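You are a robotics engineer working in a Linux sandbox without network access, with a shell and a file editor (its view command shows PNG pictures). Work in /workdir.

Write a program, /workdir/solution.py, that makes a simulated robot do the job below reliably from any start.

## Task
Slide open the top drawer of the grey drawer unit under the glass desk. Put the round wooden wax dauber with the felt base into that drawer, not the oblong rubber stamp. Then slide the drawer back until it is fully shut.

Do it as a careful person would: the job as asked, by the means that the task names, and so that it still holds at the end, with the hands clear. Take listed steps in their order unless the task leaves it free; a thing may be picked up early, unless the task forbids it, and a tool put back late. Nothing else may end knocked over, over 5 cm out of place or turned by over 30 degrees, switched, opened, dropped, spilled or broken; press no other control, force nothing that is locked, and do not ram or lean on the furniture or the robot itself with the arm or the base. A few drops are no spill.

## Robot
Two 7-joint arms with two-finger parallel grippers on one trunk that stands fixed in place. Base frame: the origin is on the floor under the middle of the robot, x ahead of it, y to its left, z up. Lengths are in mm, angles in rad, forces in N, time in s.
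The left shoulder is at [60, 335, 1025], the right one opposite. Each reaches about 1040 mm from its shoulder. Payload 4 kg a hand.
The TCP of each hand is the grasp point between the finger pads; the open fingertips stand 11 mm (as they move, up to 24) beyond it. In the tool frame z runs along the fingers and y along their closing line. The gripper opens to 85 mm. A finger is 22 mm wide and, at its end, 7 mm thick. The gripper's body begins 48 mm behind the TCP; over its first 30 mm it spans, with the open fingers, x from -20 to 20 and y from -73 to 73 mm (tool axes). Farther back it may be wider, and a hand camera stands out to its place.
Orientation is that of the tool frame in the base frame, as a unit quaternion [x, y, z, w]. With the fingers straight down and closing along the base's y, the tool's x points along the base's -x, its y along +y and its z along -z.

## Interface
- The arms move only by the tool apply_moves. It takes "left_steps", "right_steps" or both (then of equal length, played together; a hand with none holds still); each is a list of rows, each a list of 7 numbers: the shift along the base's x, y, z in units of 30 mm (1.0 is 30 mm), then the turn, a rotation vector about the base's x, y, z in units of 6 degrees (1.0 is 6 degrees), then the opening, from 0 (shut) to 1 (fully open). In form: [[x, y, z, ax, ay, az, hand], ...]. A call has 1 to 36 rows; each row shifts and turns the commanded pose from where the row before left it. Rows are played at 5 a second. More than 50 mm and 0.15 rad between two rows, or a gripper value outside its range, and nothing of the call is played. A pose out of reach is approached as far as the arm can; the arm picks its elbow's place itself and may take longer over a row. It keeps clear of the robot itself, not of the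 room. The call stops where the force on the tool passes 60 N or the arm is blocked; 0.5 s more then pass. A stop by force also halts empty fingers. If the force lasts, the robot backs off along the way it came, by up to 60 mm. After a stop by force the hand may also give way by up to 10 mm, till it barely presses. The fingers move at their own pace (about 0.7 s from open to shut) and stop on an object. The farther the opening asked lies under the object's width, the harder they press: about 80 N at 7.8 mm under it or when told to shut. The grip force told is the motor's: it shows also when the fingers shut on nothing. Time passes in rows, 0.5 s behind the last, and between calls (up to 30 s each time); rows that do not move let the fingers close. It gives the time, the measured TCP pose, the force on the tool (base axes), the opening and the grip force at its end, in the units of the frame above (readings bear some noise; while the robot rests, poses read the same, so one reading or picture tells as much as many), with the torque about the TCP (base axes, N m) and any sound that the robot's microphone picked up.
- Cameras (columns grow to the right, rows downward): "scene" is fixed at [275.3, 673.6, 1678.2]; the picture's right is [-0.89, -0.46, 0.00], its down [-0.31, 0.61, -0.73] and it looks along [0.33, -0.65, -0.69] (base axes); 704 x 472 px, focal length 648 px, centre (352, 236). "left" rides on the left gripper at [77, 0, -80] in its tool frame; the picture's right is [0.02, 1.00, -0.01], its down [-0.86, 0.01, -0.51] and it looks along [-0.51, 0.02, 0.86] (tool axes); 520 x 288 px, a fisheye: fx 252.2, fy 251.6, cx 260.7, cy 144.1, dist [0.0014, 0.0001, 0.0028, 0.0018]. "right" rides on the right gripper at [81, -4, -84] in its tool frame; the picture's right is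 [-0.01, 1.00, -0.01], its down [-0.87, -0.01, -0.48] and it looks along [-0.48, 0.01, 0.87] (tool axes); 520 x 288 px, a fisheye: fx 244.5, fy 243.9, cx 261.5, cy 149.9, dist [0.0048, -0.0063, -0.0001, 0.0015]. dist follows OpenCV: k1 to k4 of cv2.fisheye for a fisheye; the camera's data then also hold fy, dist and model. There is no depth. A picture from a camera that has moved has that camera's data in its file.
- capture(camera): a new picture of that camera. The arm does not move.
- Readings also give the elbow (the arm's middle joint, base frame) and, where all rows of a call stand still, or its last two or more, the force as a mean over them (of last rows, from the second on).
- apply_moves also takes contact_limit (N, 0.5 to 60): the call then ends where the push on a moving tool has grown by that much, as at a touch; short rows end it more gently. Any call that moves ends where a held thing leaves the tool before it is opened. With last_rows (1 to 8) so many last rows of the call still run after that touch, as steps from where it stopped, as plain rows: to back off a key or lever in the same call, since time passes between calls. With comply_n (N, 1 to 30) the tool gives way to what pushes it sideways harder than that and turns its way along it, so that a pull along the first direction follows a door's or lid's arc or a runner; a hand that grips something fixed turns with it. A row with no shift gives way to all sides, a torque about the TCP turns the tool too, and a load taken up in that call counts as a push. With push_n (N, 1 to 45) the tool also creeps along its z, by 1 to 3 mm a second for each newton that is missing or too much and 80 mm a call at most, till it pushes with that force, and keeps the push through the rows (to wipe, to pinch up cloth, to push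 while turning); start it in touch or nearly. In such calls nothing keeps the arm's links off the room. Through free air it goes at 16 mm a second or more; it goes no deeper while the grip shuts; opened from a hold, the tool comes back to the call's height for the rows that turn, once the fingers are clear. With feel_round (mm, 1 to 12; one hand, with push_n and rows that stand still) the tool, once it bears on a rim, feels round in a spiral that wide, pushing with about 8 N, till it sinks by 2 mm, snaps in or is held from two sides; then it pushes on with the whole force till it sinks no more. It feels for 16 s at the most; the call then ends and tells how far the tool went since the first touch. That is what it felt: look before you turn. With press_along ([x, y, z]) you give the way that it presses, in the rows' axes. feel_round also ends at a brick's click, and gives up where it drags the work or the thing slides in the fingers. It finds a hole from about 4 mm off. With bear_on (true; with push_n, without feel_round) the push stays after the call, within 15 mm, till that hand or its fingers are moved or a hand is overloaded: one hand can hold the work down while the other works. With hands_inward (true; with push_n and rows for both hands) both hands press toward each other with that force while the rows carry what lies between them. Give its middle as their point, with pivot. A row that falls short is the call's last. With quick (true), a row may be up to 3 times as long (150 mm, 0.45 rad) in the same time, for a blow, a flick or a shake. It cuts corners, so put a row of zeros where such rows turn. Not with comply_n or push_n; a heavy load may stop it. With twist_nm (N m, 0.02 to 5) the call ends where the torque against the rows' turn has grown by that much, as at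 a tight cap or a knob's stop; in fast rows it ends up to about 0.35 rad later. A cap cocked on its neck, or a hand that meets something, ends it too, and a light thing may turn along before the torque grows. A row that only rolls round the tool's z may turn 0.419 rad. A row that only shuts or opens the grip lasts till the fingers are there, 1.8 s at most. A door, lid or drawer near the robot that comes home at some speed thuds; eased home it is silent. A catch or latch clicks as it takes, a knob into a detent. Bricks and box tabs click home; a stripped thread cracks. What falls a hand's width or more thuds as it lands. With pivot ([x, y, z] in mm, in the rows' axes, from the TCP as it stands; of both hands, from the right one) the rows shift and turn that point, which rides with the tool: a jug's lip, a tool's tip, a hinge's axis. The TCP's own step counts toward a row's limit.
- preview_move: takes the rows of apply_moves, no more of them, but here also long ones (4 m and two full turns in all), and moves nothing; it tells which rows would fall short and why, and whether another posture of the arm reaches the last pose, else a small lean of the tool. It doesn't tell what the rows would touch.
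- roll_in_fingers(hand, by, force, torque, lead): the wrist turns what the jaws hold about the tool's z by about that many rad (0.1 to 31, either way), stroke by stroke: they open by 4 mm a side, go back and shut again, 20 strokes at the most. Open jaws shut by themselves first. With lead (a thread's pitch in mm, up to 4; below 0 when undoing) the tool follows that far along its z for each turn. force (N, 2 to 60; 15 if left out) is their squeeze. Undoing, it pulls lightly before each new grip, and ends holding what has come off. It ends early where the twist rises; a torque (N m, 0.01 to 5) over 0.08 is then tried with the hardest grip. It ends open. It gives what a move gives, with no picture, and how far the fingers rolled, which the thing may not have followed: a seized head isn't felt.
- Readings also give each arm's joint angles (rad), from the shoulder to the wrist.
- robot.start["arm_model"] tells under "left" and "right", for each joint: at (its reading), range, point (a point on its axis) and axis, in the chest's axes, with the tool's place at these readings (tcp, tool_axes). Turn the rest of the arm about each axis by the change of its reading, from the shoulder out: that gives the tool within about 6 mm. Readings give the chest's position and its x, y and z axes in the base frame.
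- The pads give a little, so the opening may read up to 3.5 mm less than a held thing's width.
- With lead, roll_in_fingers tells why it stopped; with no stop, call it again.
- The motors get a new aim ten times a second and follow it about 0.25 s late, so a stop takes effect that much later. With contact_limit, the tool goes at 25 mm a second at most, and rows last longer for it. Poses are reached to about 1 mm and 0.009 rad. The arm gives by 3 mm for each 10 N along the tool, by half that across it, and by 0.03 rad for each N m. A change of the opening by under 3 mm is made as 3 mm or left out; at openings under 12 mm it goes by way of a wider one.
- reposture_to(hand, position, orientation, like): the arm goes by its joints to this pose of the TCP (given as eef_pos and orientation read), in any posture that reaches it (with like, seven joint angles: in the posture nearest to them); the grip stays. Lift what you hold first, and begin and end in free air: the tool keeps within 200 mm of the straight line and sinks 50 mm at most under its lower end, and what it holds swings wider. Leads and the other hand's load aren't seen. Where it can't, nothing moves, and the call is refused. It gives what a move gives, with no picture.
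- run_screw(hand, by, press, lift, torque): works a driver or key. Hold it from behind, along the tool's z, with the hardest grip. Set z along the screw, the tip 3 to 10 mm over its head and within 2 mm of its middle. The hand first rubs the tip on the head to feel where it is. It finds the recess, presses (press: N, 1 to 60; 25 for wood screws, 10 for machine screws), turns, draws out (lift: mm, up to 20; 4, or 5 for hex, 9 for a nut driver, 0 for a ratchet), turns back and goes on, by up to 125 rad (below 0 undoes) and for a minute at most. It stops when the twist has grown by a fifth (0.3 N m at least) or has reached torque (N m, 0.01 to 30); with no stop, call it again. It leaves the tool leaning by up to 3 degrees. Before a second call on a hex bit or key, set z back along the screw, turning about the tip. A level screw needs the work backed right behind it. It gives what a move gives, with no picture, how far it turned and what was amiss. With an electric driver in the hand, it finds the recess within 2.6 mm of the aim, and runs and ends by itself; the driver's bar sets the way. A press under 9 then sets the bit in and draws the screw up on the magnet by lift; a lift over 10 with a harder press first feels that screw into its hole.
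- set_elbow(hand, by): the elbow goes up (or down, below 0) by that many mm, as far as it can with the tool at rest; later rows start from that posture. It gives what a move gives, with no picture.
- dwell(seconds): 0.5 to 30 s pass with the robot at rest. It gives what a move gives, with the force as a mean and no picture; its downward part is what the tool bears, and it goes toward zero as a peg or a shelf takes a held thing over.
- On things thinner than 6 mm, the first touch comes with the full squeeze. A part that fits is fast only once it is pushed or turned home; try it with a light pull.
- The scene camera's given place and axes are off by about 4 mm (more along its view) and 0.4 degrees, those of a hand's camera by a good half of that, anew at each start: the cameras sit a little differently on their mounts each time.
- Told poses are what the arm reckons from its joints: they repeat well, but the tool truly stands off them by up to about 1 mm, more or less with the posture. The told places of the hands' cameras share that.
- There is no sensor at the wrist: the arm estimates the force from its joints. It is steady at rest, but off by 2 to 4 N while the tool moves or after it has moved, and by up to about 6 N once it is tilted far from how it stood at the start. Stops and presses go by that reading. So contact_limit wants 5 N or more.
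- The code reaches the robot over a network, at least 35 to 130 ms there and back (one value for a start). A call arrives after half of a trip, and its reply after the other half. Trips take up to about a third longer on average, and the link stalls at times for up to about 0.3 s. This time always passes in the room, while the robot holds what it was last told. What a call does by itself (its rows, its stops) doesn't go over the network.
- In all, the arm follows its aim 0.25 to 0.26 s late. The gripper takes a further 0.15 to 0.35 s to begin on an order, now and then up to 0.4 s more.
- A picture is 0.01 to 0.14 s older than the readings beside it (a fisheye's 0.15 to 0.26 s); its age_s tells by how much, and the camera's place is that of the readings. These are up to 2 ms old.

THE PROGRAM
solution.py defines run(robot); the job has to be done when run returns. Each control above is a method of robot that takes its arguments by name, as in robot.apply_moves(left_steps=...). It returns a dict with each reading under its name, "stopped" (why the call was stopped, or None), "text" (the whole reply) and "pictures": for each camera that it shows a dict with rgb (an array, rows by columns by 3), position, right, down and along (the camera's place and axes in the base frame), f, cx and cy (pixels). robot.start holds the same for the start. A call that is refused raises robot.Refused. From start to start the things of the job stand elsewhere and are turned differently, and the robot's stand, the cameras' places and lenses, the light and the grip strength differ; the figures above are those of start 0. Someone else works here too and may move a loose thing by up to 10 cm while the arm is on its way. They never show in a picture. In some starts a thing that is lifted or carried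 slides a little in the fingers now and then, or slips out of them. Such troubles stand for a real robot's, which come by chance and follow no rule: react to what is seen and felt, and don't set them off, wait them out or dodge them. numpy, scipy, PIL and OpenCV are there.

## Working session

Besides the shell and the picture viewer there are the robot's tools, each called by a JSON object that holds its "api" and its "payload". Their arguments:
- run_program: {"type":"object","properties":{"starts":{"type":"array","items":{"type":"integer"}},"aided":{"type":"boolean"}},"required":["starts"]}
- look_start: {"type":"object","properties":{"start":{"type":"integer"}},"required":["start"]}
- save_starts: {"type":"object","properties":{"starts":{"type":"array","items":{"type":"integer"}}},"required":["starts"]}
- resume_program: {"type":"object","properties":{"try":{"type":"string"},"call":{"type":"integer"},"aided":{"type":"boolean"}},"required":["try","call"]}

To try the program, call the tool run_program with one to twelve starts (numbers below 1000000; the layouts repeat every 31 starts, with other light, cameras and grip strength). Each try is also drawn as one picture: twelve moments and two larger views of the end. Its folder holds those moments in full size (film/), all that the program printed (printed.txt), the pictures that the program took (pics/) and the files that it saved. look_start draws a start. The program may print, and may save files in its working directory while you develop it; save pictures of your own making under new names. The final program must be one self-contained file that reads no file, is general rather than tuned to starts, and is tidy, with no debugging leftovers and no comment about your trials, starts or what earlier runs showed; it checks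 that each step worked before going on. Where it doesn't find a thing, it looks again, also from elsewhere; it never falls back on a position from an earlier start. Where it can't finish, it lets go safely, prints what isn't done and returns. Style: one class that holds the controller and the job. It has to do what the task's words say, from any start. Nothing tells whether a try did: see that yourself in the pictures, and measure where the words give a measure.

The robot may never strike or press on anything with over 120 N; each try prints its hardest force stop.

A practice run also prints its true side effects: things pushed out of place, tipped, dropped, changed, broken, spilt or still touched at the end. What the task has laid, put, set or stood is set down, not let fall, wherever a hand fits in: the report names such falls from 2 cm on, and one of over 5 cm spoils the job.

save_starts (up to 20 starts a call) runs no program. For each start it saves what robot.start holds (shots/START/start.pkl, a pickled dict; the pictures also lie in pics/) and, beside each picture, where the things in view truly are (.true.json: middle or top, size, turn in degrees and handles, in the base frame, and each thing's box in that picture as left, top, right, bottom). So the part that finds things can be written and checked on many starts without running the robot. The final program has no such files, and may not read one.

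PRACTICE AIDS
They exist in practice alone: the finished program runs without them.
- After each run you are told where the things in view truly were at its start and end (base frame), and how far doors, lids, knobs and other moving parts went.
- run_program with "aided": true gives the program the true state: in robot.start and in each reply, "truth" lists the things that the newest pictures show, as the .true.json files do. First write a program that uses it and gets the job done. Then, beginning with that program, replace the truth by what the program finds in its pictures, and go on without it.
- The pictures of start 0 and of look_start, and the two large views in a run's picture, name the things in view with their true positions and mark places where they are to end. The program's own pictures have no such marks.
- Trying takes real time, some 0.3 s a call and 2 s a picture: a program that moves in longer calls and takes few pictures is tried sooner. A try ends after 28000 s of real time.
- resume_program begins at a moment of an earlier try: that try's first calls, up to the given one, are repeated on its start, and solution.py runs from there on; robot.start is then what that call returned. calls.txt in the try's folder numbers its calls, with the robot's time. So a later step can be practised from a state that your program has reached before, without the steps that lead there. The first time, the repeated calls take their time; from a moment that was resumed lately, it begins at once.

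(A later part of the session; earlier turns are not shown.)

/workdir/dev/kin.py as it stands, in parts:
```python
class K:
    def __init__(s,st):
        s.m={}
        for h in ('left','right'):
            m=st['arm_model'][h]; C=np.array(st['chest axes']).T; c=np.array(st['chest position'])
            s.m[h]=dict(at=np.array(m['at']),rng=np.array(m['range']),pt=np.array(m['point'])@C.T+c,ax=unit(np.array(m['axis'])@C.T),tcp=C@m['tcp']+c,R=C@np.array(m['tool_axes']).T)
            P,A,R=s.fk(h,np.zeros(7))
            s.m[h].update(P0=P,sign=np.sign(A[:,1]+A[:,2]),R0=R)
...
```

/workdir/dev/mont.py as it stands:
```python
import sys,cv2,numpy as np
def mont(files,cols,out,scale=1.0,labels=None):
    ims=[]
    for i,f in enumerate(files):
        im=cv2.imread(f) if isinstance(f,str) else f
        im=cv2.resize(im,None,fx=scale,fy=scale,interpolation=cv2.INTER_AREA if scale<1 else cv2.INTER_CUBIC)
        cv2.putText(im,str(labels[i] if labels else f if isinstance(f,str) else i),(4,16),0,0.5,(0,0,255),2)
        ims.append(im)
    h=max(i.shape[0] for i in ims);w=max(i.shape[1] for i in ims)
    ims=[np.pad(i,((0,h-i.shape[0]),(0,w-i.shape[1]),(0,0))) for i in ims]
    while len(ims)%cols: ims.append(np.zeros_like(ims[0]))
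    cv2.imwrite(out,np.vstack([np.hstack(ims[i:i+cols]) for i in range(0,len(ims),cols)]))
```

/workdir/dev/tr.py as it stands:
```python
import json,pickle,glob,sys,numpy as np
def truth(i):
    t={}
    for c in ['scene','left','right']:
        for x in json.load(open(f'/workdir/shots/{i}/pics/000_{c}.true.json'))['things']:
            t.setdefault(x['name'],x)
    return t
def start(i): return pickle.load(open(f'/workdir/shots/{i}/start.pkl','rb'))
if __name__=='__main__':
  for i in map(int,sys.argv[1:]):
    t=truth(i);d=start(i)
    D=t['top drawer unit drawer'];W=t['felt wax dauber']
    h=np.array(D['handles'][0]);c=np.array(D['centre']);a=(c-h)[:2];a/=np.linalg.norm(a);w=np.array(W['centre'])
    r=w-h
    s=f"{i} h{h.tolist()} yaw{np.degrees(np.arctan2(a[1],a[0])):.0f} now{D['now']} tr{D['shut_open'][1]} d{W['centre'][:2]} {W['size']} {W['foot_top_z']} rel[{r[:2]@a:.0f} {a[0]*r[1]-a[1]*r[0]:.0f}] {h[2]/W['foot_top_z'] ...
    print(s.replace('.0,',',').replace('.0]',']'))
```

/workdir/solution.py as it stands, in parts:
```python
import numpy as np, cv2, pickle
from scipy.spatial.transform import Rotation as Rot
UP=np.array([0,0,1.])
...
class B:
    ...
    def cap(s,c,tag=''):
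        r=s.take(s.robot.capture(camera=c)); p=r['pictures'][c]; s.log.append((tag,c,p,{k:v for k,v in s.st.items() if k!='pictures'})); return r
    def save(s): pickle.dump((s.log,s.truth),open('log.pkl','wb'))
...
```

View /workdir/dev/o.png

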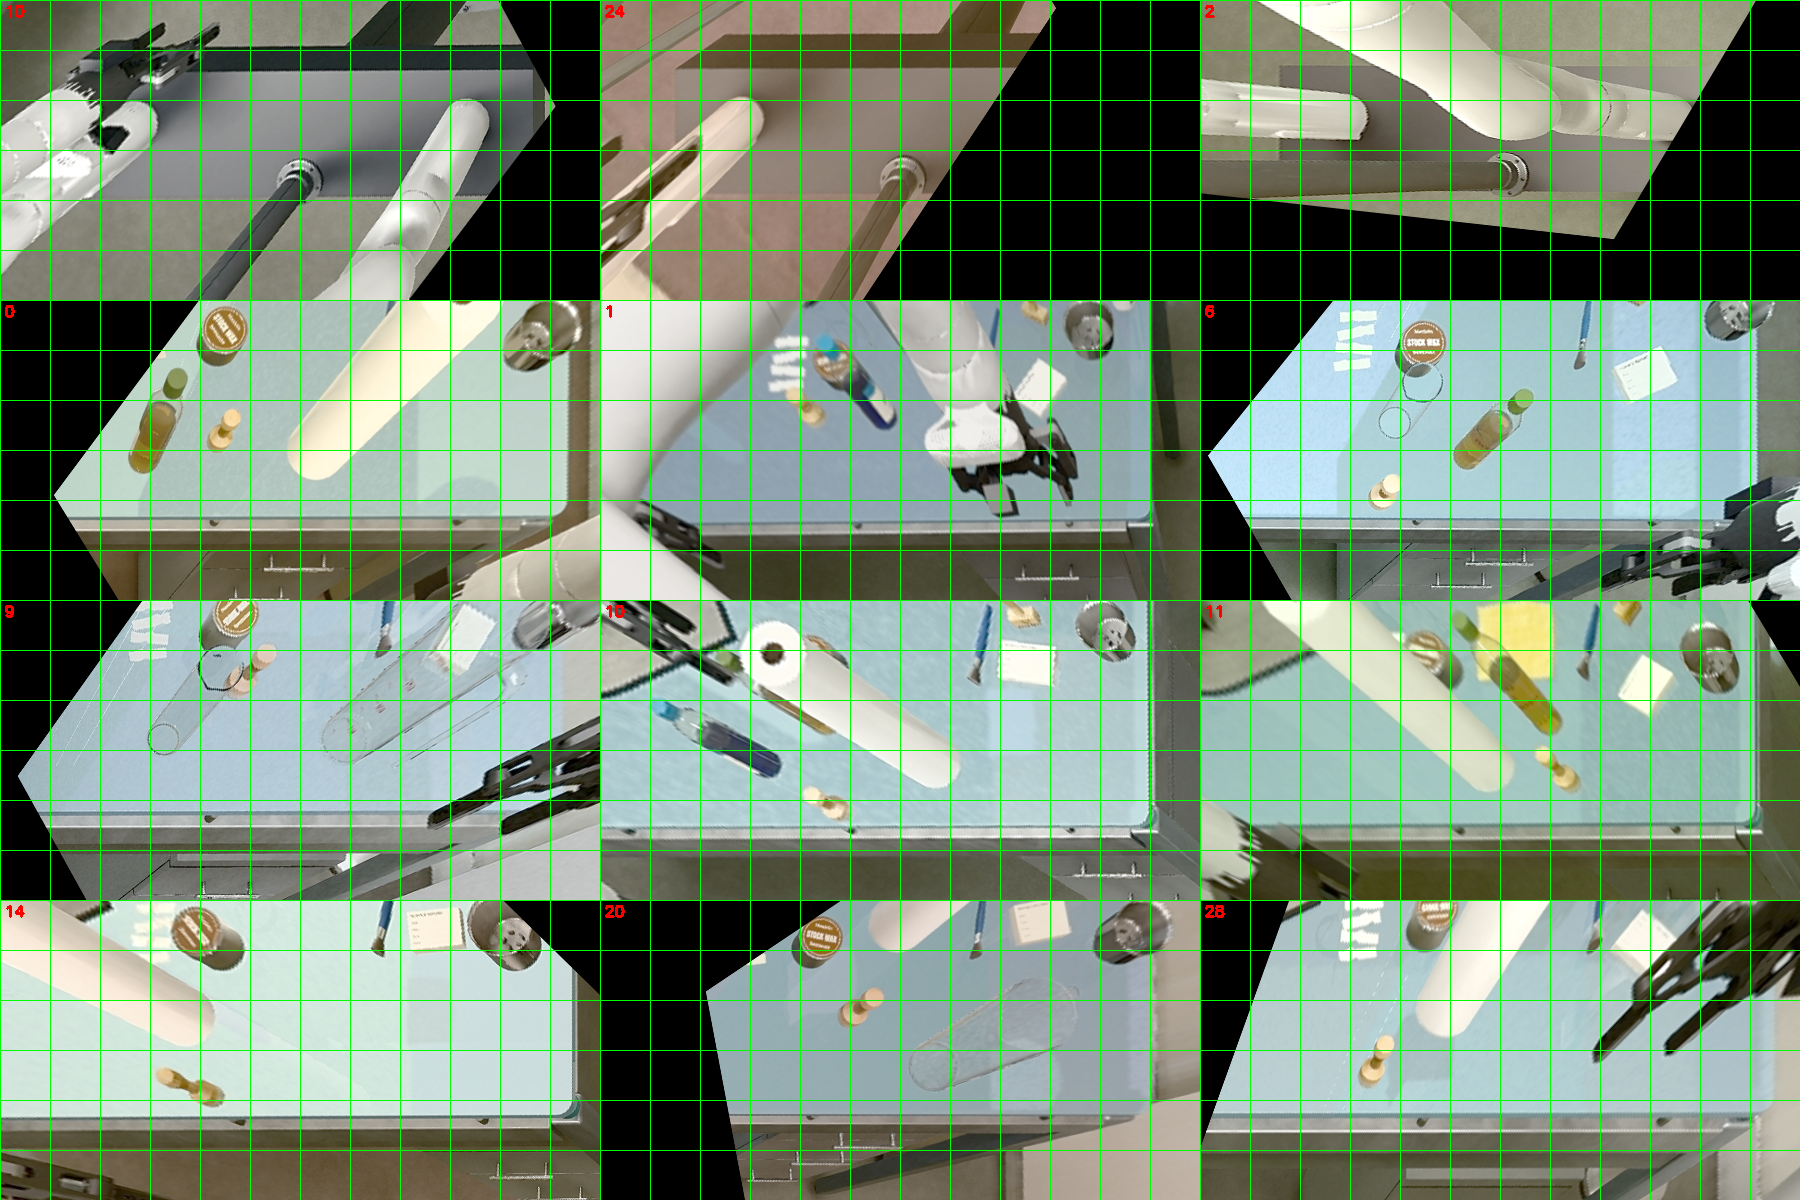

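```bash
cd /workdir; mkdir -p src; cat > src/00_head.py <<'E'
"""Opens the top drawer under the desk, puts the wax dauber into it and shuts it again.

Lengths are in mm. Besides the base frame there is the desk frame (a, b, z): its origin lies on
the floor under the middle of the shut top drawer's handle, a runs into the desk and b to the left.
"""
import itertools

import cv2
import numpy as np
from scipy import ndimage, optimize
from scipy.spatial.transform import Rotation

HANDS = ("left", "right")
UP = np.array([0.0, 0.0, 1.0])
FULL_OPENING = 85.0
TALLEST_THING = 290.0   # kept free over any part of the desk that has not been surveyed
VOXEL = 6.0


class DauberJob:
    """The controller of both arms and the job that it does with them."""

    def __init__(self, robot):
        self.robot = robot
        self.state = dict(robot.start)
        self.opening = {hand: FULL_OPENING for hand in HANDS}
        self.random = np.random.default_rng(0)
        self.arms = {}
        for hand in HANDS:
            self.load_arm(hand)
        self.origin = None          # desk frame: origin, axes as columns, heading in degrees
        self.axes = None
        self.heading = None
        self.handle_z = None
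        self.desk_z = None
        self.desk_edge = None       # a of the glass's front edge
        self.pulled = 0.0           # how far the drawer stands out
        self.half_width = 150.0     # of the drawer's inside; the least to expect until it is seen
        self.clutter = None         # corner and distance field of the things on the desk

E
cat > src/10_geom.py <<'E'
    # ------------------------------------------------------------------ geometry

    @staticmethod
    def unit(v):
        v = np.asarray(v, float)
        return v / np.maximum(np.linalg.norm(v, axis=-1, keepdims=True), 1e-9)

    @staticmethod
    def tool_axes(heading, pitch, roll=0.0):
        """Fingers along a heading and pitched down (degrees); at roll 0 the camera is on top."""
        angles = np.stack(np.broadcast_arrays(heading, 90.0 + np.asarray(pitch), 180.0 + np.asarray(roll)), -1)
        return Rotation.from_euler("ZYZ", angles, degrees=True).as_matrix()

    def set_desk_frame(self, handle, heading):
        self.origin = np.array([handle[0], handle[1], 0.0])
        self.axes = Rotation.from_euler("z", heading, degrees=True).as_matrix()
        self.heading = float(heading)
        self.handle_z = float(handle[2])

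    def to_base(self, points):
        return np.asarray(points, float) @ self.axes.T + self.origin

    def to_desk(self, points):
        return (np.asarray(points, float) - self.origin) @ self.axes

    @staticmethod
    def box_distance(points, low, high):
        outside = np.maximum(np.subtract(low, points), np.subtract(points, high))
        return np.linalg.norm(np.maximum(outside, 0), axis=-1) + np.minimum(outside.max(-1), 0)

    # ------------------------------------------------------------------ the arms' kinematics

    def load_arm(self, hand):
        model = self.robot.start["arm_model"][hand]
        chest, axes = np.array(self.state["chest position"]), np.array(self.state["chest axes"])
        self.arms[hand] = arm = {
            "at": np.array(model["at"]),
            "range": np.array(model["range"]),
            "points": np.vstack([model["point"], model["tcp"]]) @ axes + chest,
            "axes": self.unit(np.array(model["axis"]) @ axes),
            "tool": (np.array(model["tool_axes"]) @ axes).T,
        }
        points, joint_axes, arm["upright tool"] = self.forward(hand, np.zeros(7))
        arm["signs"] = np.sign(joint_axes[:, 1] + joint_axes[:, 2])
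        arm["shoulder"] = points[1]
        arm["lengths"] = np.diff(points[1::2, 2])

    def forward(self, hand, joints):
        """Places of the seven joints and the TCP, the joints' axes, and the tool's axes."""
        arm = self.arms[hand]
        shape = np.shape(joints)[:-1]
        change = (joints - arm["at"]).reshape(-1, 7)
        turn = np.broadcast_to(np.eye(3), (len(change), 3, 3))
        points, axes = [np.broadcast_to(arm["points"][0], (len(change), 3))], []
        for angle, axis, link in zip(change.T, arm["axes"], np.diff(arm["points"], axis=0)):
            axes.append(turn @ axis)
            turn = turn @ Rotation.from_rotvec(angle[:, None] * axis).as_matrix()
            points.append(points[-1] + turn @ link)
        return (np.stack(points, 1).reshape(*shape, 8, 3), np.stack(axes, 1).reshape(*shape, 7, 3),
                (turn @ arm["tool"]).reshape(*shape, 3, 3))

    def settle(self, hand, joints, places, tools, rounds=2):
        """Brings postures to nearby poses with the least joint motion, as the arm itself does."""
        for _ in range(rounds):
            points, axes, now = self.forward(hand, joints)
            twist = Rotation.from_matrix(tools @ now.transpose(0, 2, 1)).as_rotvec()
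            error = np.hstack([(places - points[:, 7]) / 300, twist])
            jacobian = np.concatenate([np.cross(axes, points[:, 7:] - points[:, :7]) / 300, axes], 2)
            normal = jacobian.transpose(0, 2, 1) @ jacobian + 2e-4 * np.eye(6)
            joints = joints + np.clip((jacobian @ np.linalg.solve(normal, error[..., None]))[..., 0], -0.4, 0.4)
        return joints

    def joint_margin(self, hand, joints):
        low, high = self.arms[hand]["range"].T
        return np.minimum(joints - low, high - joints).min(-1)

    def postures(self, hand, places, tools, swivels=(-50, -25, 0, 25, 50)):
        """Postures that reach the poses with the elbow swung from straight up by the given degrees,
        and for each of them the index of its pose."""
        arm = self.arms[hand]
        upper, fore, last = arm["lengths"]
        places, tools = np.reshape(places, (-1, 3)), np.reshape(tools, (-1, 3, 3))
        span = np.linalg.norm(places - last * tools[:, :, 2] - arm["shoulder"], axis=1)
        index = np.repeat(np.flatnonzero((span < upper + fore - 6) & (span > 250)), len(swivels))
        if not len(index):
            return np.zeros((0, 7)), index
        swivel = np.radians(np.resize(swivels, len(index)))[:, None]
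        span = span[index, None]
        line = (places[index] - last * tools[index, :, 2] - arm["shoulder"]) / span
        above = self.unit(UP - line * line[:, 2:])
        along = (upper ** 2 - fore ** 2 + span ** 2) / (2 * span)
        elbow = line * along + np.sqrt(upper ** 2 - along ** 2) * (
            np.cos(swivel) * above + np.sin(swivel) * np.cross(line, above))
        turn, angles = Rotation.identity(len(index)), []
        for link in (elbow, line * span - elbow, tools[index, :, 2]):
            x, y, z = turn.inv().apply(link).T
            angles += [np.arctan2(y, x), np.arctan2(np.hypot(x, y), z)]
            turn = turn * Rotation.from_euler("ZY", np.stack(angles[-2:], 1))
        rest = turn.inv().as_matrix() @ tools[index] @ arm["upright tool"].T
        angles = np.stack(angles + [np.arctan2(rest[:, 1, 0], rest[:, 0, 0])], 1)
        flipped_wrist = angles * [1, 1, 1, 1, 1, -1, 1] + [0, 0, 0, 0, np.pi, 0, np.pi]
        joints = (np.vstack([angles, flipped_wrist]) * arm["signs"] + np.pi) % (2 * np.pi) - np.pi
        index = np.tile(index, 2)
        joints = self.settle(hand, joints, places[index], tools[index], 5)
        miss = np.linalg.norm(self.forward(hand, joints)[0][:, 7] - places[index], axis=1)
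        good = (miss < 1) & (self.joint_margin(hand, joints) > 0.2)
        return joints[good], index[good]

    def follow(self, hand, joints, places, tools, steps=8):
        """The postures that the arm runs through on straight lines from pose to pose, for many
        routes at once (places: routes x poses x 3), and which routes it can follow with ease."""
        points, _, tool = self.forward(hand, joints)
        place, path, able = points[:, 7], [joints], np.ones(len(joints), bool)
        for goal, goal_tool in zip(places.swapaxes(0, 1), tools.swapaxes(0, 1)):
            twist = Rotation.from_matrix(goal_tool @ tool.transpose(0, 2, 1)).as_rotvec()
            for part in np.arange(1, steps + 1) / steps:
                path.append(self.settle(hand, path[-1], place + part * (goal - place),
                                        Rotation.from_rotvec(part * twist).as_matrix() @ tool))
                able &= (self.joint_margin(hand, path[-1]) > 0.15) & (np.abs(path[-1] - path[-2]).max(1) < 0.45)
            able &= np.linalg.norm(self.forward(hand, path[-1])[0][:, 7] - goal, axis=1) < 2
            place, tool = goal, goal_tool
        return np.stack(path, 1), able

    # ------------------------------------------------------------------ clearances

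    def balls(self, hand, joints, opening, fingers=True):
        """Centres and radii of balls that cover the arm and its hand."""
        points, _, tool = self.forward(hand, joints)
        half = opening / 2
        shape = [(0, 0, z, 42) for z in (-235, -195, -155, -118)]
        shape += [(0, 0, -310, 52), (0, 0, -275, 48), (0, 0, -75, 28), (-38, 0, -102, 26),
                  (82, 0, -96, 22), (55, 25, -150, 27), (55, -25, -150, 27)]
        for side in (-1, 1):
            shape += [(0, side * (40 + half / 4), -78, 22), (0, side * (half + 13), -42, 21)]
            if fingers:
                shape += [(0, side * (half + 3), -15, 12), (0, side * (half + 3), 6, 12)]
        shape = np.array(shape, float)
        centres = [points[..., 7:, :] + shape[:, :3] @ tool.swapaxes(-1, -2)]
        for first, second, count in ((1, 3, 7), (3, 5, 6)):
            part = np.arange(1, count + 1)[:, None] / count
            centres.append(points[..., first, None, :] * (1 - part) + points[..., second, None, :] * part)
        return np.concatenate(centres, -2), np.r_[shape[:, 3], [55] * 6, 65, 55, [48] * 5]

    def furniture(self):
        """Boxes in the desk frame that cover the desk, the drawer unit and its top drawer."""
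        h, out, edge, top = self.handle_z, self.pulled, self.desk_edge - 12, self.desk_z
        boxes = [((edge, -420, top - 90), (900, 2000, top)),
                 ((edge, -420, 0), (edge + 80, -230, top)),
                 ((40, -250, 0), (600, 250, top)),
                 ((-10, -120, 0), (40, 120, 0.75 * h)),
                 ((38 - out, -240, 0.85 * h), (72 - out, 240, 1.15 * h)),
                 ((60 - out, -200, 0.85 * h), (60, 200, 0.95 * h)),
                 ((60 - out, self.half_width, 0.9 * h), (60, 215, 1.07 * h)),
                 ((60 - out, -215, 0.9 * h), (60, -self.half_width, 1.07 * h))]
        if self.clutter is None:
            boxes.append(((self.desk_edge + 10, -420, top), (900, 2000, top + TALLEST_THING)))
        return boxes

    def clearance(self, hand, joints, opening=None, fingers=True):
        """How far the arm in these postures stays from the room and from the rest of the robot."""
        centres, radii = self.balls(hand, joints, self.opening[hand] if opening is None else opening, fingers)
        local = self.to_desk(centres)
        gap = np.min([self.box_distance(local, *box) for box in self.furniture()], axis=0)
        if self.clutter is not None:
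            corner, field = self.clutter
            cells = np.moveaxis((local - corner) / VOXEL, -1, 0)
            gap = np.minimum(gap, ndimage.map_coordinates(field, cells, order=1, mode="nearest"))
        for box in (((-100, -480, 680), (180, 480, 755)), ((-100, -100, 0), (130, 100, 700)),
                    ((-100, -50, 700), (0, 50, 2000))):
            gap = np.minimum(gap, self.box_distance(centres, *box))
        other = self.other(hand)
        things, sizes = self.balls(other, self.joints(other), self.opening[other])
        things = np.vstack([things, self.robot.start["pictures"]["scene"]["position"],
                            self.arms[other]["shoulder"] - np.outer([0, 80, 160, 240], UP)])
        sizes = np.r_[sizes + 30, [80] * 5]
        flat = centres.reshape(-1, 3)
        gap = np.minimum(gap, (distance.cdist(flat, things) - sizes).min(1).reshape(gap.shape))
        own_post = distance.cdist(flat, self.arms[hand]["shoulder"] - np.outer([160, 240], UP)).min(1) - 70
        return (np.minimum(gap, own_post.reshape(gap.shape)) - radii).min(-1)

E
sed -i 's/^from scipy.spatial.transform import Rotation/from scipy.spatial import distance\nfrom scipy.spatial.transform import Rotation/' src/00_head.py
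cat > src/20_move.py <<'E'
    # ------------------------------------------------------------------ moving

    @staticmethod
    def other(hand):
        return HANDS[hand == "left"]

    def joints(self, hand):
        return np.array(self.state[hand + "_joint angles"], float)

    def pose(self, hand):
        return (np.array(self.state[hand + "_eef_pos"], float),
                Rotation.from_quat(self.state[hand + "_orientation"]).as_matrix())

    def force(self, hand):
        return np.array(self.state[hand + "_contact_force"], float)

    def width(self, hand):
        return float(self.state[hand + "_grip_width"])

    def play(self, hand, rows, **options):
        """Plays rows of six numbers at the hand's present opening; returns why they were stopped, if so."""
        rows = [[*map(float, row), self.opening[hand] / FULL_OPENING] for row in rows]
        for first in range(0, len(rows), 36):
            self.state.update(self.robot.apply_moves(**{hand + "_steps": rows[first:first + 36]}, **options))
            if self.state["stopped"]:
                break
        return self.state["stopped"]

    def glide(self, hand, places, tools=None, step=25.0, **options):
        """Moves the TCP in straight lines through one pose or several, by that many mm a row."""
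        place, tool = self.pose(hand)
        places = np.reshape(places, (-1, 3))
        tools = np.broadcast_to(tool if tools is None else tools, (len(places), 3, 3))
        rows = []
        for goal, goal_tool in zip(places, tools):
            shift, twist = goal - place, Rotation.from_matrix(goal_tool @ tool.T).as_rotvec(degrees=True)
            count = int(max(np.linalg.norm(shift) / step, np.linalg.norm(twist) / 5)) + 1
            rows += [np.r_[shift / 30, twist / 6] / count] * count
            place, tool = goal, goal_tool
        return self.play(hand, rows, **options)

    def grip(self, hand, opening, **options):
        self.opening[hand] = float(np.clip(opening, 0, FULL_OPENING))
        self.play(hand, np.zeros((2, 6)), **options)
        return self.width(hand)

    def joint_route(self, hand, goals):
        """A short chain of postures to one of the goals along which the arm stays clear, or None."""
        start = self.joints(hand)
        goals = goals[np.argsort(np.linalg.norm(goals - start, axis=1))]
        room = np.minimum(self.clearance(hand, goals), self.clearance(hand, start)) - 4
        low, high = self.arms[hand]["range"].T
        for stops, spread, count in ((0, 0, len(goals)), (1, 0.3, 150), (2, 0.4, 300), (2, 0.6, 500)):
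            which = np.arange(count) % len(goals)
            chains = np.linspace(np.broadcast_to(start, (count, 7)), goals[which], stops + 2, axis=1)
            detour = self.random.normal(0, spread, (count, 1, 7)) + self.random.normal(0, spread / 2, (count, stops, 7))
            chains[:, 1:-1] = np.clip(chains[:, 1:-1] + detour, low + 0.25, high - 0.25)
            paths = np.linspace(chains[:, :-1], chains[:, 1:], 48 // (stops + 1), axis=2).reshape(count, -1, 7)
            points = self.forward(hand, paths)[0]
            from_ends = np.minimum(np.linalg.norm(points - points[:, :1], axis=-1).max(-1),
                                   np.linalg.norm(points - points[:, -1:], axis=-1).max(-1))
            wanted = np.minimum(room[which, None] + 0.08 * from_ends, 35)
            free = (self.clearance(hand, paths) > wanted).all(1)
            if free.any():
                length = np.linalg.norm(np.diff(points[:, :, 3::2], axis=1), axis=-1).sum((1, 2))
                length += 150 * np.linalg.norm(np.diff(chains, axis=1), axis=-1).sum(1)
                return chains[np.argmin(np.where(free, length, np.inf))]
        return None

    def travel(self, hand, goals):
        """Takes the empty hand through free air to one of these postures; tells whether it got there."""
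        chain = self.joint_route(hand, goals) if len(goals) else None
        if chain is None:
            return False
        for first, second in zip(chain, chain[1:]):
            for joints in np.linspace(first, second, int(np.abs(second - first)[:6].max() / 0.7) + 2)[1:]:
                points, _, tool = self.forward(hand, joints)
                try:
                    self.state.update(self.robot.reposture_to(
                        hand=hand, position=points[7].tolist(),
                        orientation=Rotation.from_matrix(tool).as_quat().tolist(), like=joints.tolist()))
                except self.robot.Refused:
                    return False
                if self.state["stopped"]:
                    return False
        return True

    def travel_to(self, hand, places, tools):
        """Takes the empty hand to the first of these poses that it can reach with room to spare."""
        joints, index = self.postures(hand, places, tools, (-30, -10, 10, 30))
        roomy = self.clearance(hand, joints) > 20 if len(joints) else np.zeros(0, bool)
        return any(self.travel(hand, joints[roomy & (index == i)]) for i in np.unique(index[roomy])[:3])

    def park(self, hand):
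        """Draws the arm up in front of its own shoulder, out of the other one's way."""
        side = np.sign(self.arms[hand]["shoulder"][1])
        poses = list(itertools.product((1220, 1280), (420, 300), (0, 180)))
        return self.travel_to(hand, [(380, side * y, z) for z, y, _ in poses],
                              [self.tool_axes(0, 85, roll) for _, _, roll in poses])

E
cat > src/30_cam.py <<'E'
    # ------------------------------------------------------------------ cameras

    def capture(self, camera):
        return dict(self.robot.capture(camera=camera)["pictures"][camera])

E
cat > dev/wrap.py <<'E'


import pickle, time
np.set_printoptions(precision=2, suppress=True, linewidth=200)
class Spy:
    def __init__(s, robot):
        s.r = robot; s.start = robot.start; s.Refused = robot.Refused; s.log = []; s.truth = {}; s.n = 0; s.tag = ''
        s.st = dict(robot.start); s.take(robot.start)
    def take(s, r):
        for x in r.get('truth') or []: s.truth[x['name']] = x
    def __getattr__(s, name):
        f = getattr(s.r, name)
        def g(**k):
            s.n += 1
            try: r = f(**k)
            except s.r.Refused as e:
                print('   #', s.n, name, 'REFUSED', e); raise
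            s.take(r); s.st.update(r)
            if name == 'capture':
                s.log.append((s.tag, s.n, k['camera'], dict(r['pictures'][k['camera']]), {a: b for a, b in s.st.items() if a not in ('pictures', 'text')}))
            elif name in ('apply_moves', 'reposture_to'):
                h = k.get('hand') or ('left' if 'left_steps' in k else 'right')
                ex = 'dq %.3f' % np.abs(np.array(k['like']) - r[h + '_joint angles']).max() if 'like' in k else 'n%d' % len(k[h + '_steps'])
                extra = [l for l in r['text'].split('\n') if not l.startswith(('left', 'right', 'chest', 't:'))]
                print('   #', s.n, name[:5], h, r['t'], ex, r[h + '_eef_pos'], 'F', r[h + '_contact_force'], 'w', r[h + '_grip_width'], 'el', np.round(r[h + '_elbow']), r['stopped'] or '', extra or '')
            return r
        return g
    def save(s, **more):
        pickle.dump(dict(log=s.log, truth=s.truth, start=s.start, **more), open('log.pkl', 'wb'))
E
cat > dev/e2.py <<'E'

def run(robot):
    r = Spy(robot); j = DauberJob(r)
    try:
        D = r.truth['top drawer unit drawer']; H = np.array(D['handles'][0]); a = np.array(D['centre']) - H
        W = r.truth['felt wax dauber']
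        j.set_desk_frame(H, np.degrees(np.arctan2(a[1], a[0]))); j.desk_z = W['foot_top_z'][0]; j.desk_edge = -50
        for h in HANDS:
            t=time.process_time(); print('park', j.park(h), time.process_time()-t)
        r.tag = 'park'
        for c in ('scene', 'left', 'right'): j.capture(c)
        def look(h, cam, pitch, head=0):
            P=[];T=[]
            for dh in (0,-15,15,-30,30):
                R = j.tool_axes(j.heading + head+dh, pitch - 30); P.append(j.to_base(cam) - R @ [79, 0, -82]); T.append(R)
            t=time.process_time(); ok = j.travel_to(h, P, T); print('look', cam, ok, time.process_time()-t)
            if ok: j.capture(h)
        w = j.to_desk(W['centre'])
        r.tag = 'high'
        for b in (200, 0, -200): look('left', (0, w[1] + b, j.desk_z + 450), 80)
        r.tag = 'low'
        for b in (-240, -80, 80, 240): look('left', (-130, w[1] + b, j.desk_z + 240), 48, -b / 12)
    finally: r.save()
E
cat > dev/mk.sh <<'E'
#!/bin/bash
cd /workdir; cat src/[0-8]*.py dev/wrap.py dev/$1.py > solution.py; python3 -c "import ast;ast.parse(open('solution.py').read())"
E
chmod +x dev/mk.sh; dev/mk.sh e2; python3 - <<'E'
import sys;sys.path.insert(0,'/workdir/dev');sys.path.insert(0,'/workdir')
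from tr import *
from solution import *
class R: pass
r=R();r.start=start(0);j=DauberJob(r)
print(j.tool_axes(0,30,0),j.tool_axes(0,90,180))
for h in HANDS:
    print(j.postures(h,*j.pose(h))[0],j.joints(h))
E
```

```text
[[ 0.5   0.    0.87]
 [ 0.   -1.    0.  ]
 [ 0.87  0.   -0.5 ]] [[-1. -0.  0.]
 [-0.  1.  0.]
 [-0. -0. -1.]]
[[-0.36  0.61 -1.51  1.33  0.62  1.73  2.12]
 [-0.24  0.38 -1.03  1.33  0.33  1.6   2.4 ]
 [ 0.44  0.23  0.    1.36 -0.    1.55  2.71]
 [-0.36  0.61 -1.51  1.33 -2.53 -1.73 -1.02]
 [-0.23  0.38 -1.03  1.33 -2.82 -1.6  -0.75]
 [ 1.33  0.54  1.58  1.38  2.59 -1.73  0.15]] [-0.08  0.31 -0.74  1.34  0.21  1.57  2.51]
[[ 1.42  0.49  1.82  1.5  -0.48  1.75 -2.79]
 [-0.71  0.32 -1.37  1.45  0.31  1.63  2.51]
 [-0.7   0.55 -1.71  1.45  0.56  1.75  2.22]
 [ 1.42  0.49  1.82  1.5   2.66 -1.75  0.35]
 [-0.71  0.32 -1.37  1.45 -2.83 -1.63 -0.63]
 [-0.7   0.55 -1.71  1.45 -2.59 -1.75 -0.92]] [-0.72  0.34 -1.41  1.45  0.34  1.64  2.48]
```

{"api": "run_program", "payload": {"starts": [9,20], "aided": true}}

```text
start 9: the program ran to its end; ended at 37 s after 18 calls; force stops 0; side effects: none; picture: runs/004_start9/film.png
truly, at the start (base frame, mm): top drawer unit drawer middle [1031.0, -30.0, 515.0], slid to -0.0 (shut 0.0, open 512.0); felt wax dauber middle [971.0, 285.0, 854.0], turned -93.0 degrees
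truly, at the end (base frame, mm): top drawer unit drawer middle [1031.0, -30.0, 515.0], slid to -0.0 (shut 0.0, open 512.0); felt wax dauber middle [971.0, 285.0, 854.0], turned -93.0 degrees; measuring jug middle [868.0, 50.0, 908.0], turned -151.0 degrees
truly, parts that move: top drawer unit drawer slides from 0 (shut) to 512 (open) mm: -0 at the start, -0 to -0 on the way, -0 at the end
   # 1 repos left 4.3 dq 0.036 [449.6, 354.6, 1159.3] F [0.3, 1.2, -0.6] w 85.3 el [ 119.  408. 1434.]  
   # 2 repos left 8.7 dq 0.081 [380.5, 419.7, 1220.0] F [0.0, 1.7, 0.4] w 85.3 el [  56.  361. 1445.]  
park True 0.030736733000000016
   # 3 repos right 12.8 dq 0.021 [436.6, -310.3, 1148.5] F [-0.4, 0.5, -0.8] w 85.3 el [ 114. -394. 1437.]  
   # 4 repos right 16.9 dq 0.114 [380.1, -420.4, 1219.7] F [0.2, -1.5, -2.8] w 85.3 el [  56. -358. 1445.]  
park True 0.024209179000000025
   # 8 repos left 19.5 dq 0.039 [547.8, 462.8, 1199.2] F [-0.9, 0.5, 0.9] w 85.3 el [ 113.  410. 1435.]  
   # 9 repos left 21.8 dq 0.017 [713.5, 465.6, 1163.4] F [-1.7, 1.9, 0.8] w 85.3 el [ 203.  410. 1412.]  
look (0, np.float64(518.704138493671), 1277.0) True 0.02558227899999993
   # 11 repos left 24.4 dq 0.015 [814.1, 319.1, 1300.6] F [-1.8, 1.8, 1.7] w 85.3 el [ 216.  409. 1407.]  
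   # 12 repos left 27.1 dq 0.024 [846.2, 319.0, 1390.8] F [-1.2, 2.0, 0.1] w 85.3 el [ 230.  411. 1401.]  
   # 13 repos left 29.6 dq 0.016 [832.8, 346.2, 1318.4] F [-2.0, 2.5, 0.5] w 85.3 el [ 242.  407. 1396.]  
   # 14 repos left 32.1 dq 0.045 [728.4, 266.3, 1163.5] F [-0.8, 1.1, 0.6] w 85.3 el [ 260.  411. 1386.]  
look (0, np.float64(318.704138493671), 1277.0) True 0.03093657900000002
   # 16 repos left 34.5 dq 0.035 [801.5, 96.9, 1294.9] F [-1.1, 0.8, -0.7] w 85.3 el [ 311.  373. 1360.]  
   # 17 repos left 36.5 dq 0.012 [744.1, 67.1, 1163.5] F [-0.2, 1.2, -0.3] w 85.3 el [ 324.  269. 1347.]  
look (0, np.float64(118.704138493671), 1277.0) True 0.44184024600000005
look (-130, np.float64(78.704138493671), 1067.0) False 0.0057657770000001385
look (-130, np.float64(238.704138493671), 1067.0) False 0.004745725999999895
look (-130, np.float64(398.704138493671), 1067.0) False 0.004177044999999824
look (-130, np.float64(558.704138493671), 1067.0) False 0.004436345000000008

start 20: the program ran to its end; ended at 33 s after 18 calls; force stops 0; side effects: none; picture: runs/004_start20/film.png
truly, at the start (base frame, mm): top drawer unit drawer middle [969.0, -208.0, 568.0], slid to 0.0 (shut 0.0, open 501.0); felt wax dauber middle [916.0, 80.0, 885.0], turned 83.0 degrees
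truly, at the end (base frame, mm): top drawer unit drawer middle [969.0, -208.0, 568.0], slid to 0.0 (shut 0.0, open 501.0); felt wax dauber middle [916.0, 80.0, 885.0], turned 83.0 degrees; measuring jug middle [803.0, -97.0, 935.0], turned -64.0 degrees; kitchen roll middle [1096.0, -41.0, 983.0], turned -49.0 degrees
truly, parts that move: top drawer unit drawer slides from 0 (shut) to 501 (open) mm: 0 at the start, 0 to 0 on the way, 0 at the end
   # 1 repos left 2.2 dq 0.057 [405.4, 170.1, 1168.3] F [1.8, -0.4, 0.4] w 85.2 el [ 126.  288. 1438.]  
   # 2 repos left 4.5 dq 0.048 [420.4, 256.1, 1180.8] F [1.3, 0.0, -0.2] w 85.2 el [ 112.  274. 1439.]  
   # 3 repos left 6.8 dq 0.103 [411.8, 340.6, 1199.9] F [0.5, -0.5, -0.8] w 85.2 el [ 100.  282. 1441.]  
   # 4 repos left 9.2 dq 0.039 [380.1, 420.3, 1219.9] F [1.6, -0.8, 0.4] w 85.2 el [  96.  265. 1439.]  
park True 0.03291052900000002
   # 5 repos right 13.2 dq 0.037 [405.1, -330.8, 1175.8] F [-1.9, -1.0, 0.6] w 85.2 el [  93. -407. 1437.]  
   # 6 repos right 17.3 dq 0.085 [380.3, -419.7, 1220.0] F [-1.7, -0.2, 1.2] w 85.2 el [  56. -359. 1445.]  
park True 0.023690486999999982
   # 10 repos left 19.9 dq 0.073 [572.5, 359.2, 1223.6] F [0.9, 0.3, 1.0] w 85.2 el [ 159.  236. 1423.]  
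   # 11 repos left 21.8 dq 0.025 [747.6, 299.0, 1190.0] F [0.6, -1.6, 0.4] w 85.2 el [ 247.  243. 1392.]  
look (0, np.float64(481.08160150705567), 1304.0) True 0.021527624999999995
   # 13 repos left 24.9 dq 0.076 [858.9, 151.7, 1380.6] F [3.1, -1.4, 0.6] w 85.2 el [ 252.  262. 1393.]  
   # 14 repos left 27.8 dq 0.078 [865.9, 195.4, 1385.5] F [0.9, -0.4, 0.2] w 85.2 el [ 258.  273. 1392.]  
   # 15 repos left 30.7 dq 0.085 [726.9, 99.8, 1191.2] F [0.3, -0.6, 1.1] w 85.2 el [ 264.  286. 1390.]  
look (0, np.float64(281.08160150705567), 1304.0) True 0.027924734000000062
   # 17 repos left 32.9 dq 0.043 [706.8, -97.8, 1190.2] F [1.0, -0.5, 1.8] w 85.2 el [ 325.  196. 1323.]  
look (0, np.float64(81.08160150705567), 1304.0) True 0.020554693000000013
look (-130, np.float64(41.081601507055666), 1094.0) False 0.005345465999999965
look (-130, np.float64(201.08160150705567), 1094.0) False 0.004530605999999993
look (-130, np.float64(361.08160150705567), 1094.0) False 0.004812735999999984
look (-130, np.float64(521.0816015070557), 1094.0) False 0.004090594999999975
```

```bash
cd /workdir; python3 - <<'E'
import re
p='src/10_geom.py';s=open(p).read()
s=s.replace("good = (miss < 1) & (self.joint_margin(hand, joints) > 0.2)","good = (miss < 1) & (self.joint_margin(hand, joints) > 0.2) & (np.abs(joints[:, 4]) < 2.1)")
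open(p,'w').write(s)
E
sed -i 's/(-130, w\[1\]/(-160, w[1]/' dev/e2.py; sed -i "s/^    finally: r.save()/    finally: r.save(); print(' '*3000)/" dev/e2.py; dev/mk.sh e2
```

```text
(no output)
```

{"api": "run_program", "payload": {"starts": [9,20,13,24], "aided": true}}

```text
start 9: the program ran to its end; ended at 75 s after 37 calls; force stops 0; side effects: none; picture: runs/005_start9/film.png
truly, at the start (base frame, mm): top drawer unit drawer middle [1031.0, -30.0, 515.0], slid to -0.0 (shut 0.0, open 512.0); felt wax dauber middle [971.0, 285.0, 854.0], turned -93.0 degrees
truly, at the end (base frame, mm): top drawer unit drawer middle [1031.0, -30.0, 515.0], slid to -0.0 (shut 0.0, open 512.0); felt wax dauber middle [971.0, 285.0, 854.0], turned -93.0 degrees; lab beaker middle [853.0, 426.0, 880.0], turned -29.0 degrees; cleaning patch middle [1025.0, 469.0, 828.0], its own corners [[1008.0, 504.0, 829.0], [1023.0, 430.0, 827.0], [1042.0, 434.0, 827.0], [1026.0, 508.0, 828.0]], 100% lying open
truly, parts that move: top drawer unit drawer slides from 0 (shut) to 512 (open) mm: -0 at the start, -0 to -0 on the way, -0 at the end

start 20: the program ran to its end; ended at 65 s after 35 calls; force stops 0; side effects: none; picture: runs/005_start20/film.png
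truly, at the start (base frame, mm): top drawer unit drawer middle [969.0, -208.0, 568.0], slid to 0.0 (shut 0.0, open 501.0); felt wax dauber middle [916.0, 80.0, 885.0], turned 83.0 degrees
truly, at the end (base frame, mm): top drawer unit drawer middle [969.0, -208.0, 568.0], slid to 0.0 (shut 0.0, open 501.0); felt wax dauber middle [916.0, 80.0, 885.0], turned 83.0 degrees; cleaning patch middle [1050.0, 275.0, 855.0], its own corners [[1040.0, 312.0, 856.0], [1042.0, 237.0, 854.0], [1061.0, 238.0, 854.0], [1059.0, 312.0, 855.0]], 100% lying open
truly, parts that move: top drawer unit drawer slides from 0 (shut) to 501 (open) mm: 0 at the start, 0 to 0 on the way, 0 at the end

start 13: the program ran to its end; ended at 53 s after 29 calls; force stops 0; side effects: none; picture: runs/005_start13/film.png
truly, at the start (base frame, mm): top drawer unit drawer middle [1065.0, -163.0, 542.0], slid to 0.0 (shut 0.0, open 506.0); felt wax dauber middle [992.0, 11.0, 860.0], turned 104.0 degrees
truly, at the end (base frame, mm): top drawer unit drawer middle [1065.0, -163.0, 542.0], slid to 0.0 (shut 0.0, open 506.0); felt wax dauber middle [992.0, 11.0, 860.0], turned 104.0 degrees; cleaning patch middle [1093.0, 326.0, 833.0], its own corners [[1078.0, 361.0, 834.0], [1089.0, 288.0, 832.0], [1107.0, 291.0, 832.0], [1097.0, 364.0, 833.0]], 100% lying open
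truly, parts that move: top drawer unit drawer slides from 0 (shut) to 506 (open) mm: 0 at the start, 0 to 0 on the way, 0 at the end

start 24: the program ran to its end; ended at 54 s after 31 calls; force stops 0; side effects: none; picture: runs/005_start24/film.png
truly, at the start (base frame, mm): top drawer unit drawer middle [780.0, 622.0, 445.0], slid to 0.0 (shut 0.0, open 448.0); felt wax dauber middle [592.0, 484.0, 690.0], turned 40.0 degrees; kitchen roll middle [636.0, 670.0, 768.0], turned -113.0 degrees; kitchen roll middle [743.0, 542.0, 768.0], turned 27.0 degrees
truly, at the end (base frame, mm): top drawer unit drawer middle [780.0, 622.0, 445.0], slid to 0.0 (shut 0.0, open 448.0); felt wax dauber middle [592.0, 484.0, 690.0], turned 40.0 degrees; kitchen roll middle [636.0, 670.0, 768.0], turned -113.0 degrees; kitchen roll middle [743.0, 542.0, 768.0], turned 27.0 degrees
truly, parts that move: top drawer unit drawer slides from 0 (shut) to 448 (open) mm: 0 at the start, 0 to 0 on the way, 0 at the end; spray bottle trigger turns from 0 (shut) to 20 (open) degrees: -0 at the start, -0 to -0 on the way, -0 at the end
```

```bash
cd /workdir; grep -h -E '^(look|park)' runs/005*/printed.txt | grep -c True;  python3 -c "
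import sys,glob;sys.path.insert(0,'dev')
from mont import *
f=[]
for s in [9,20,13,24]:
    g=sorted(glob.glob(f'runs/005_start{s}/pics/*left.png'))[2:]
    f+=[g[1],g[2],g[-2]]
mont(f,3,'dev/o.png',1.25,[x[9:] for x in f])
"
```

```text
34
```

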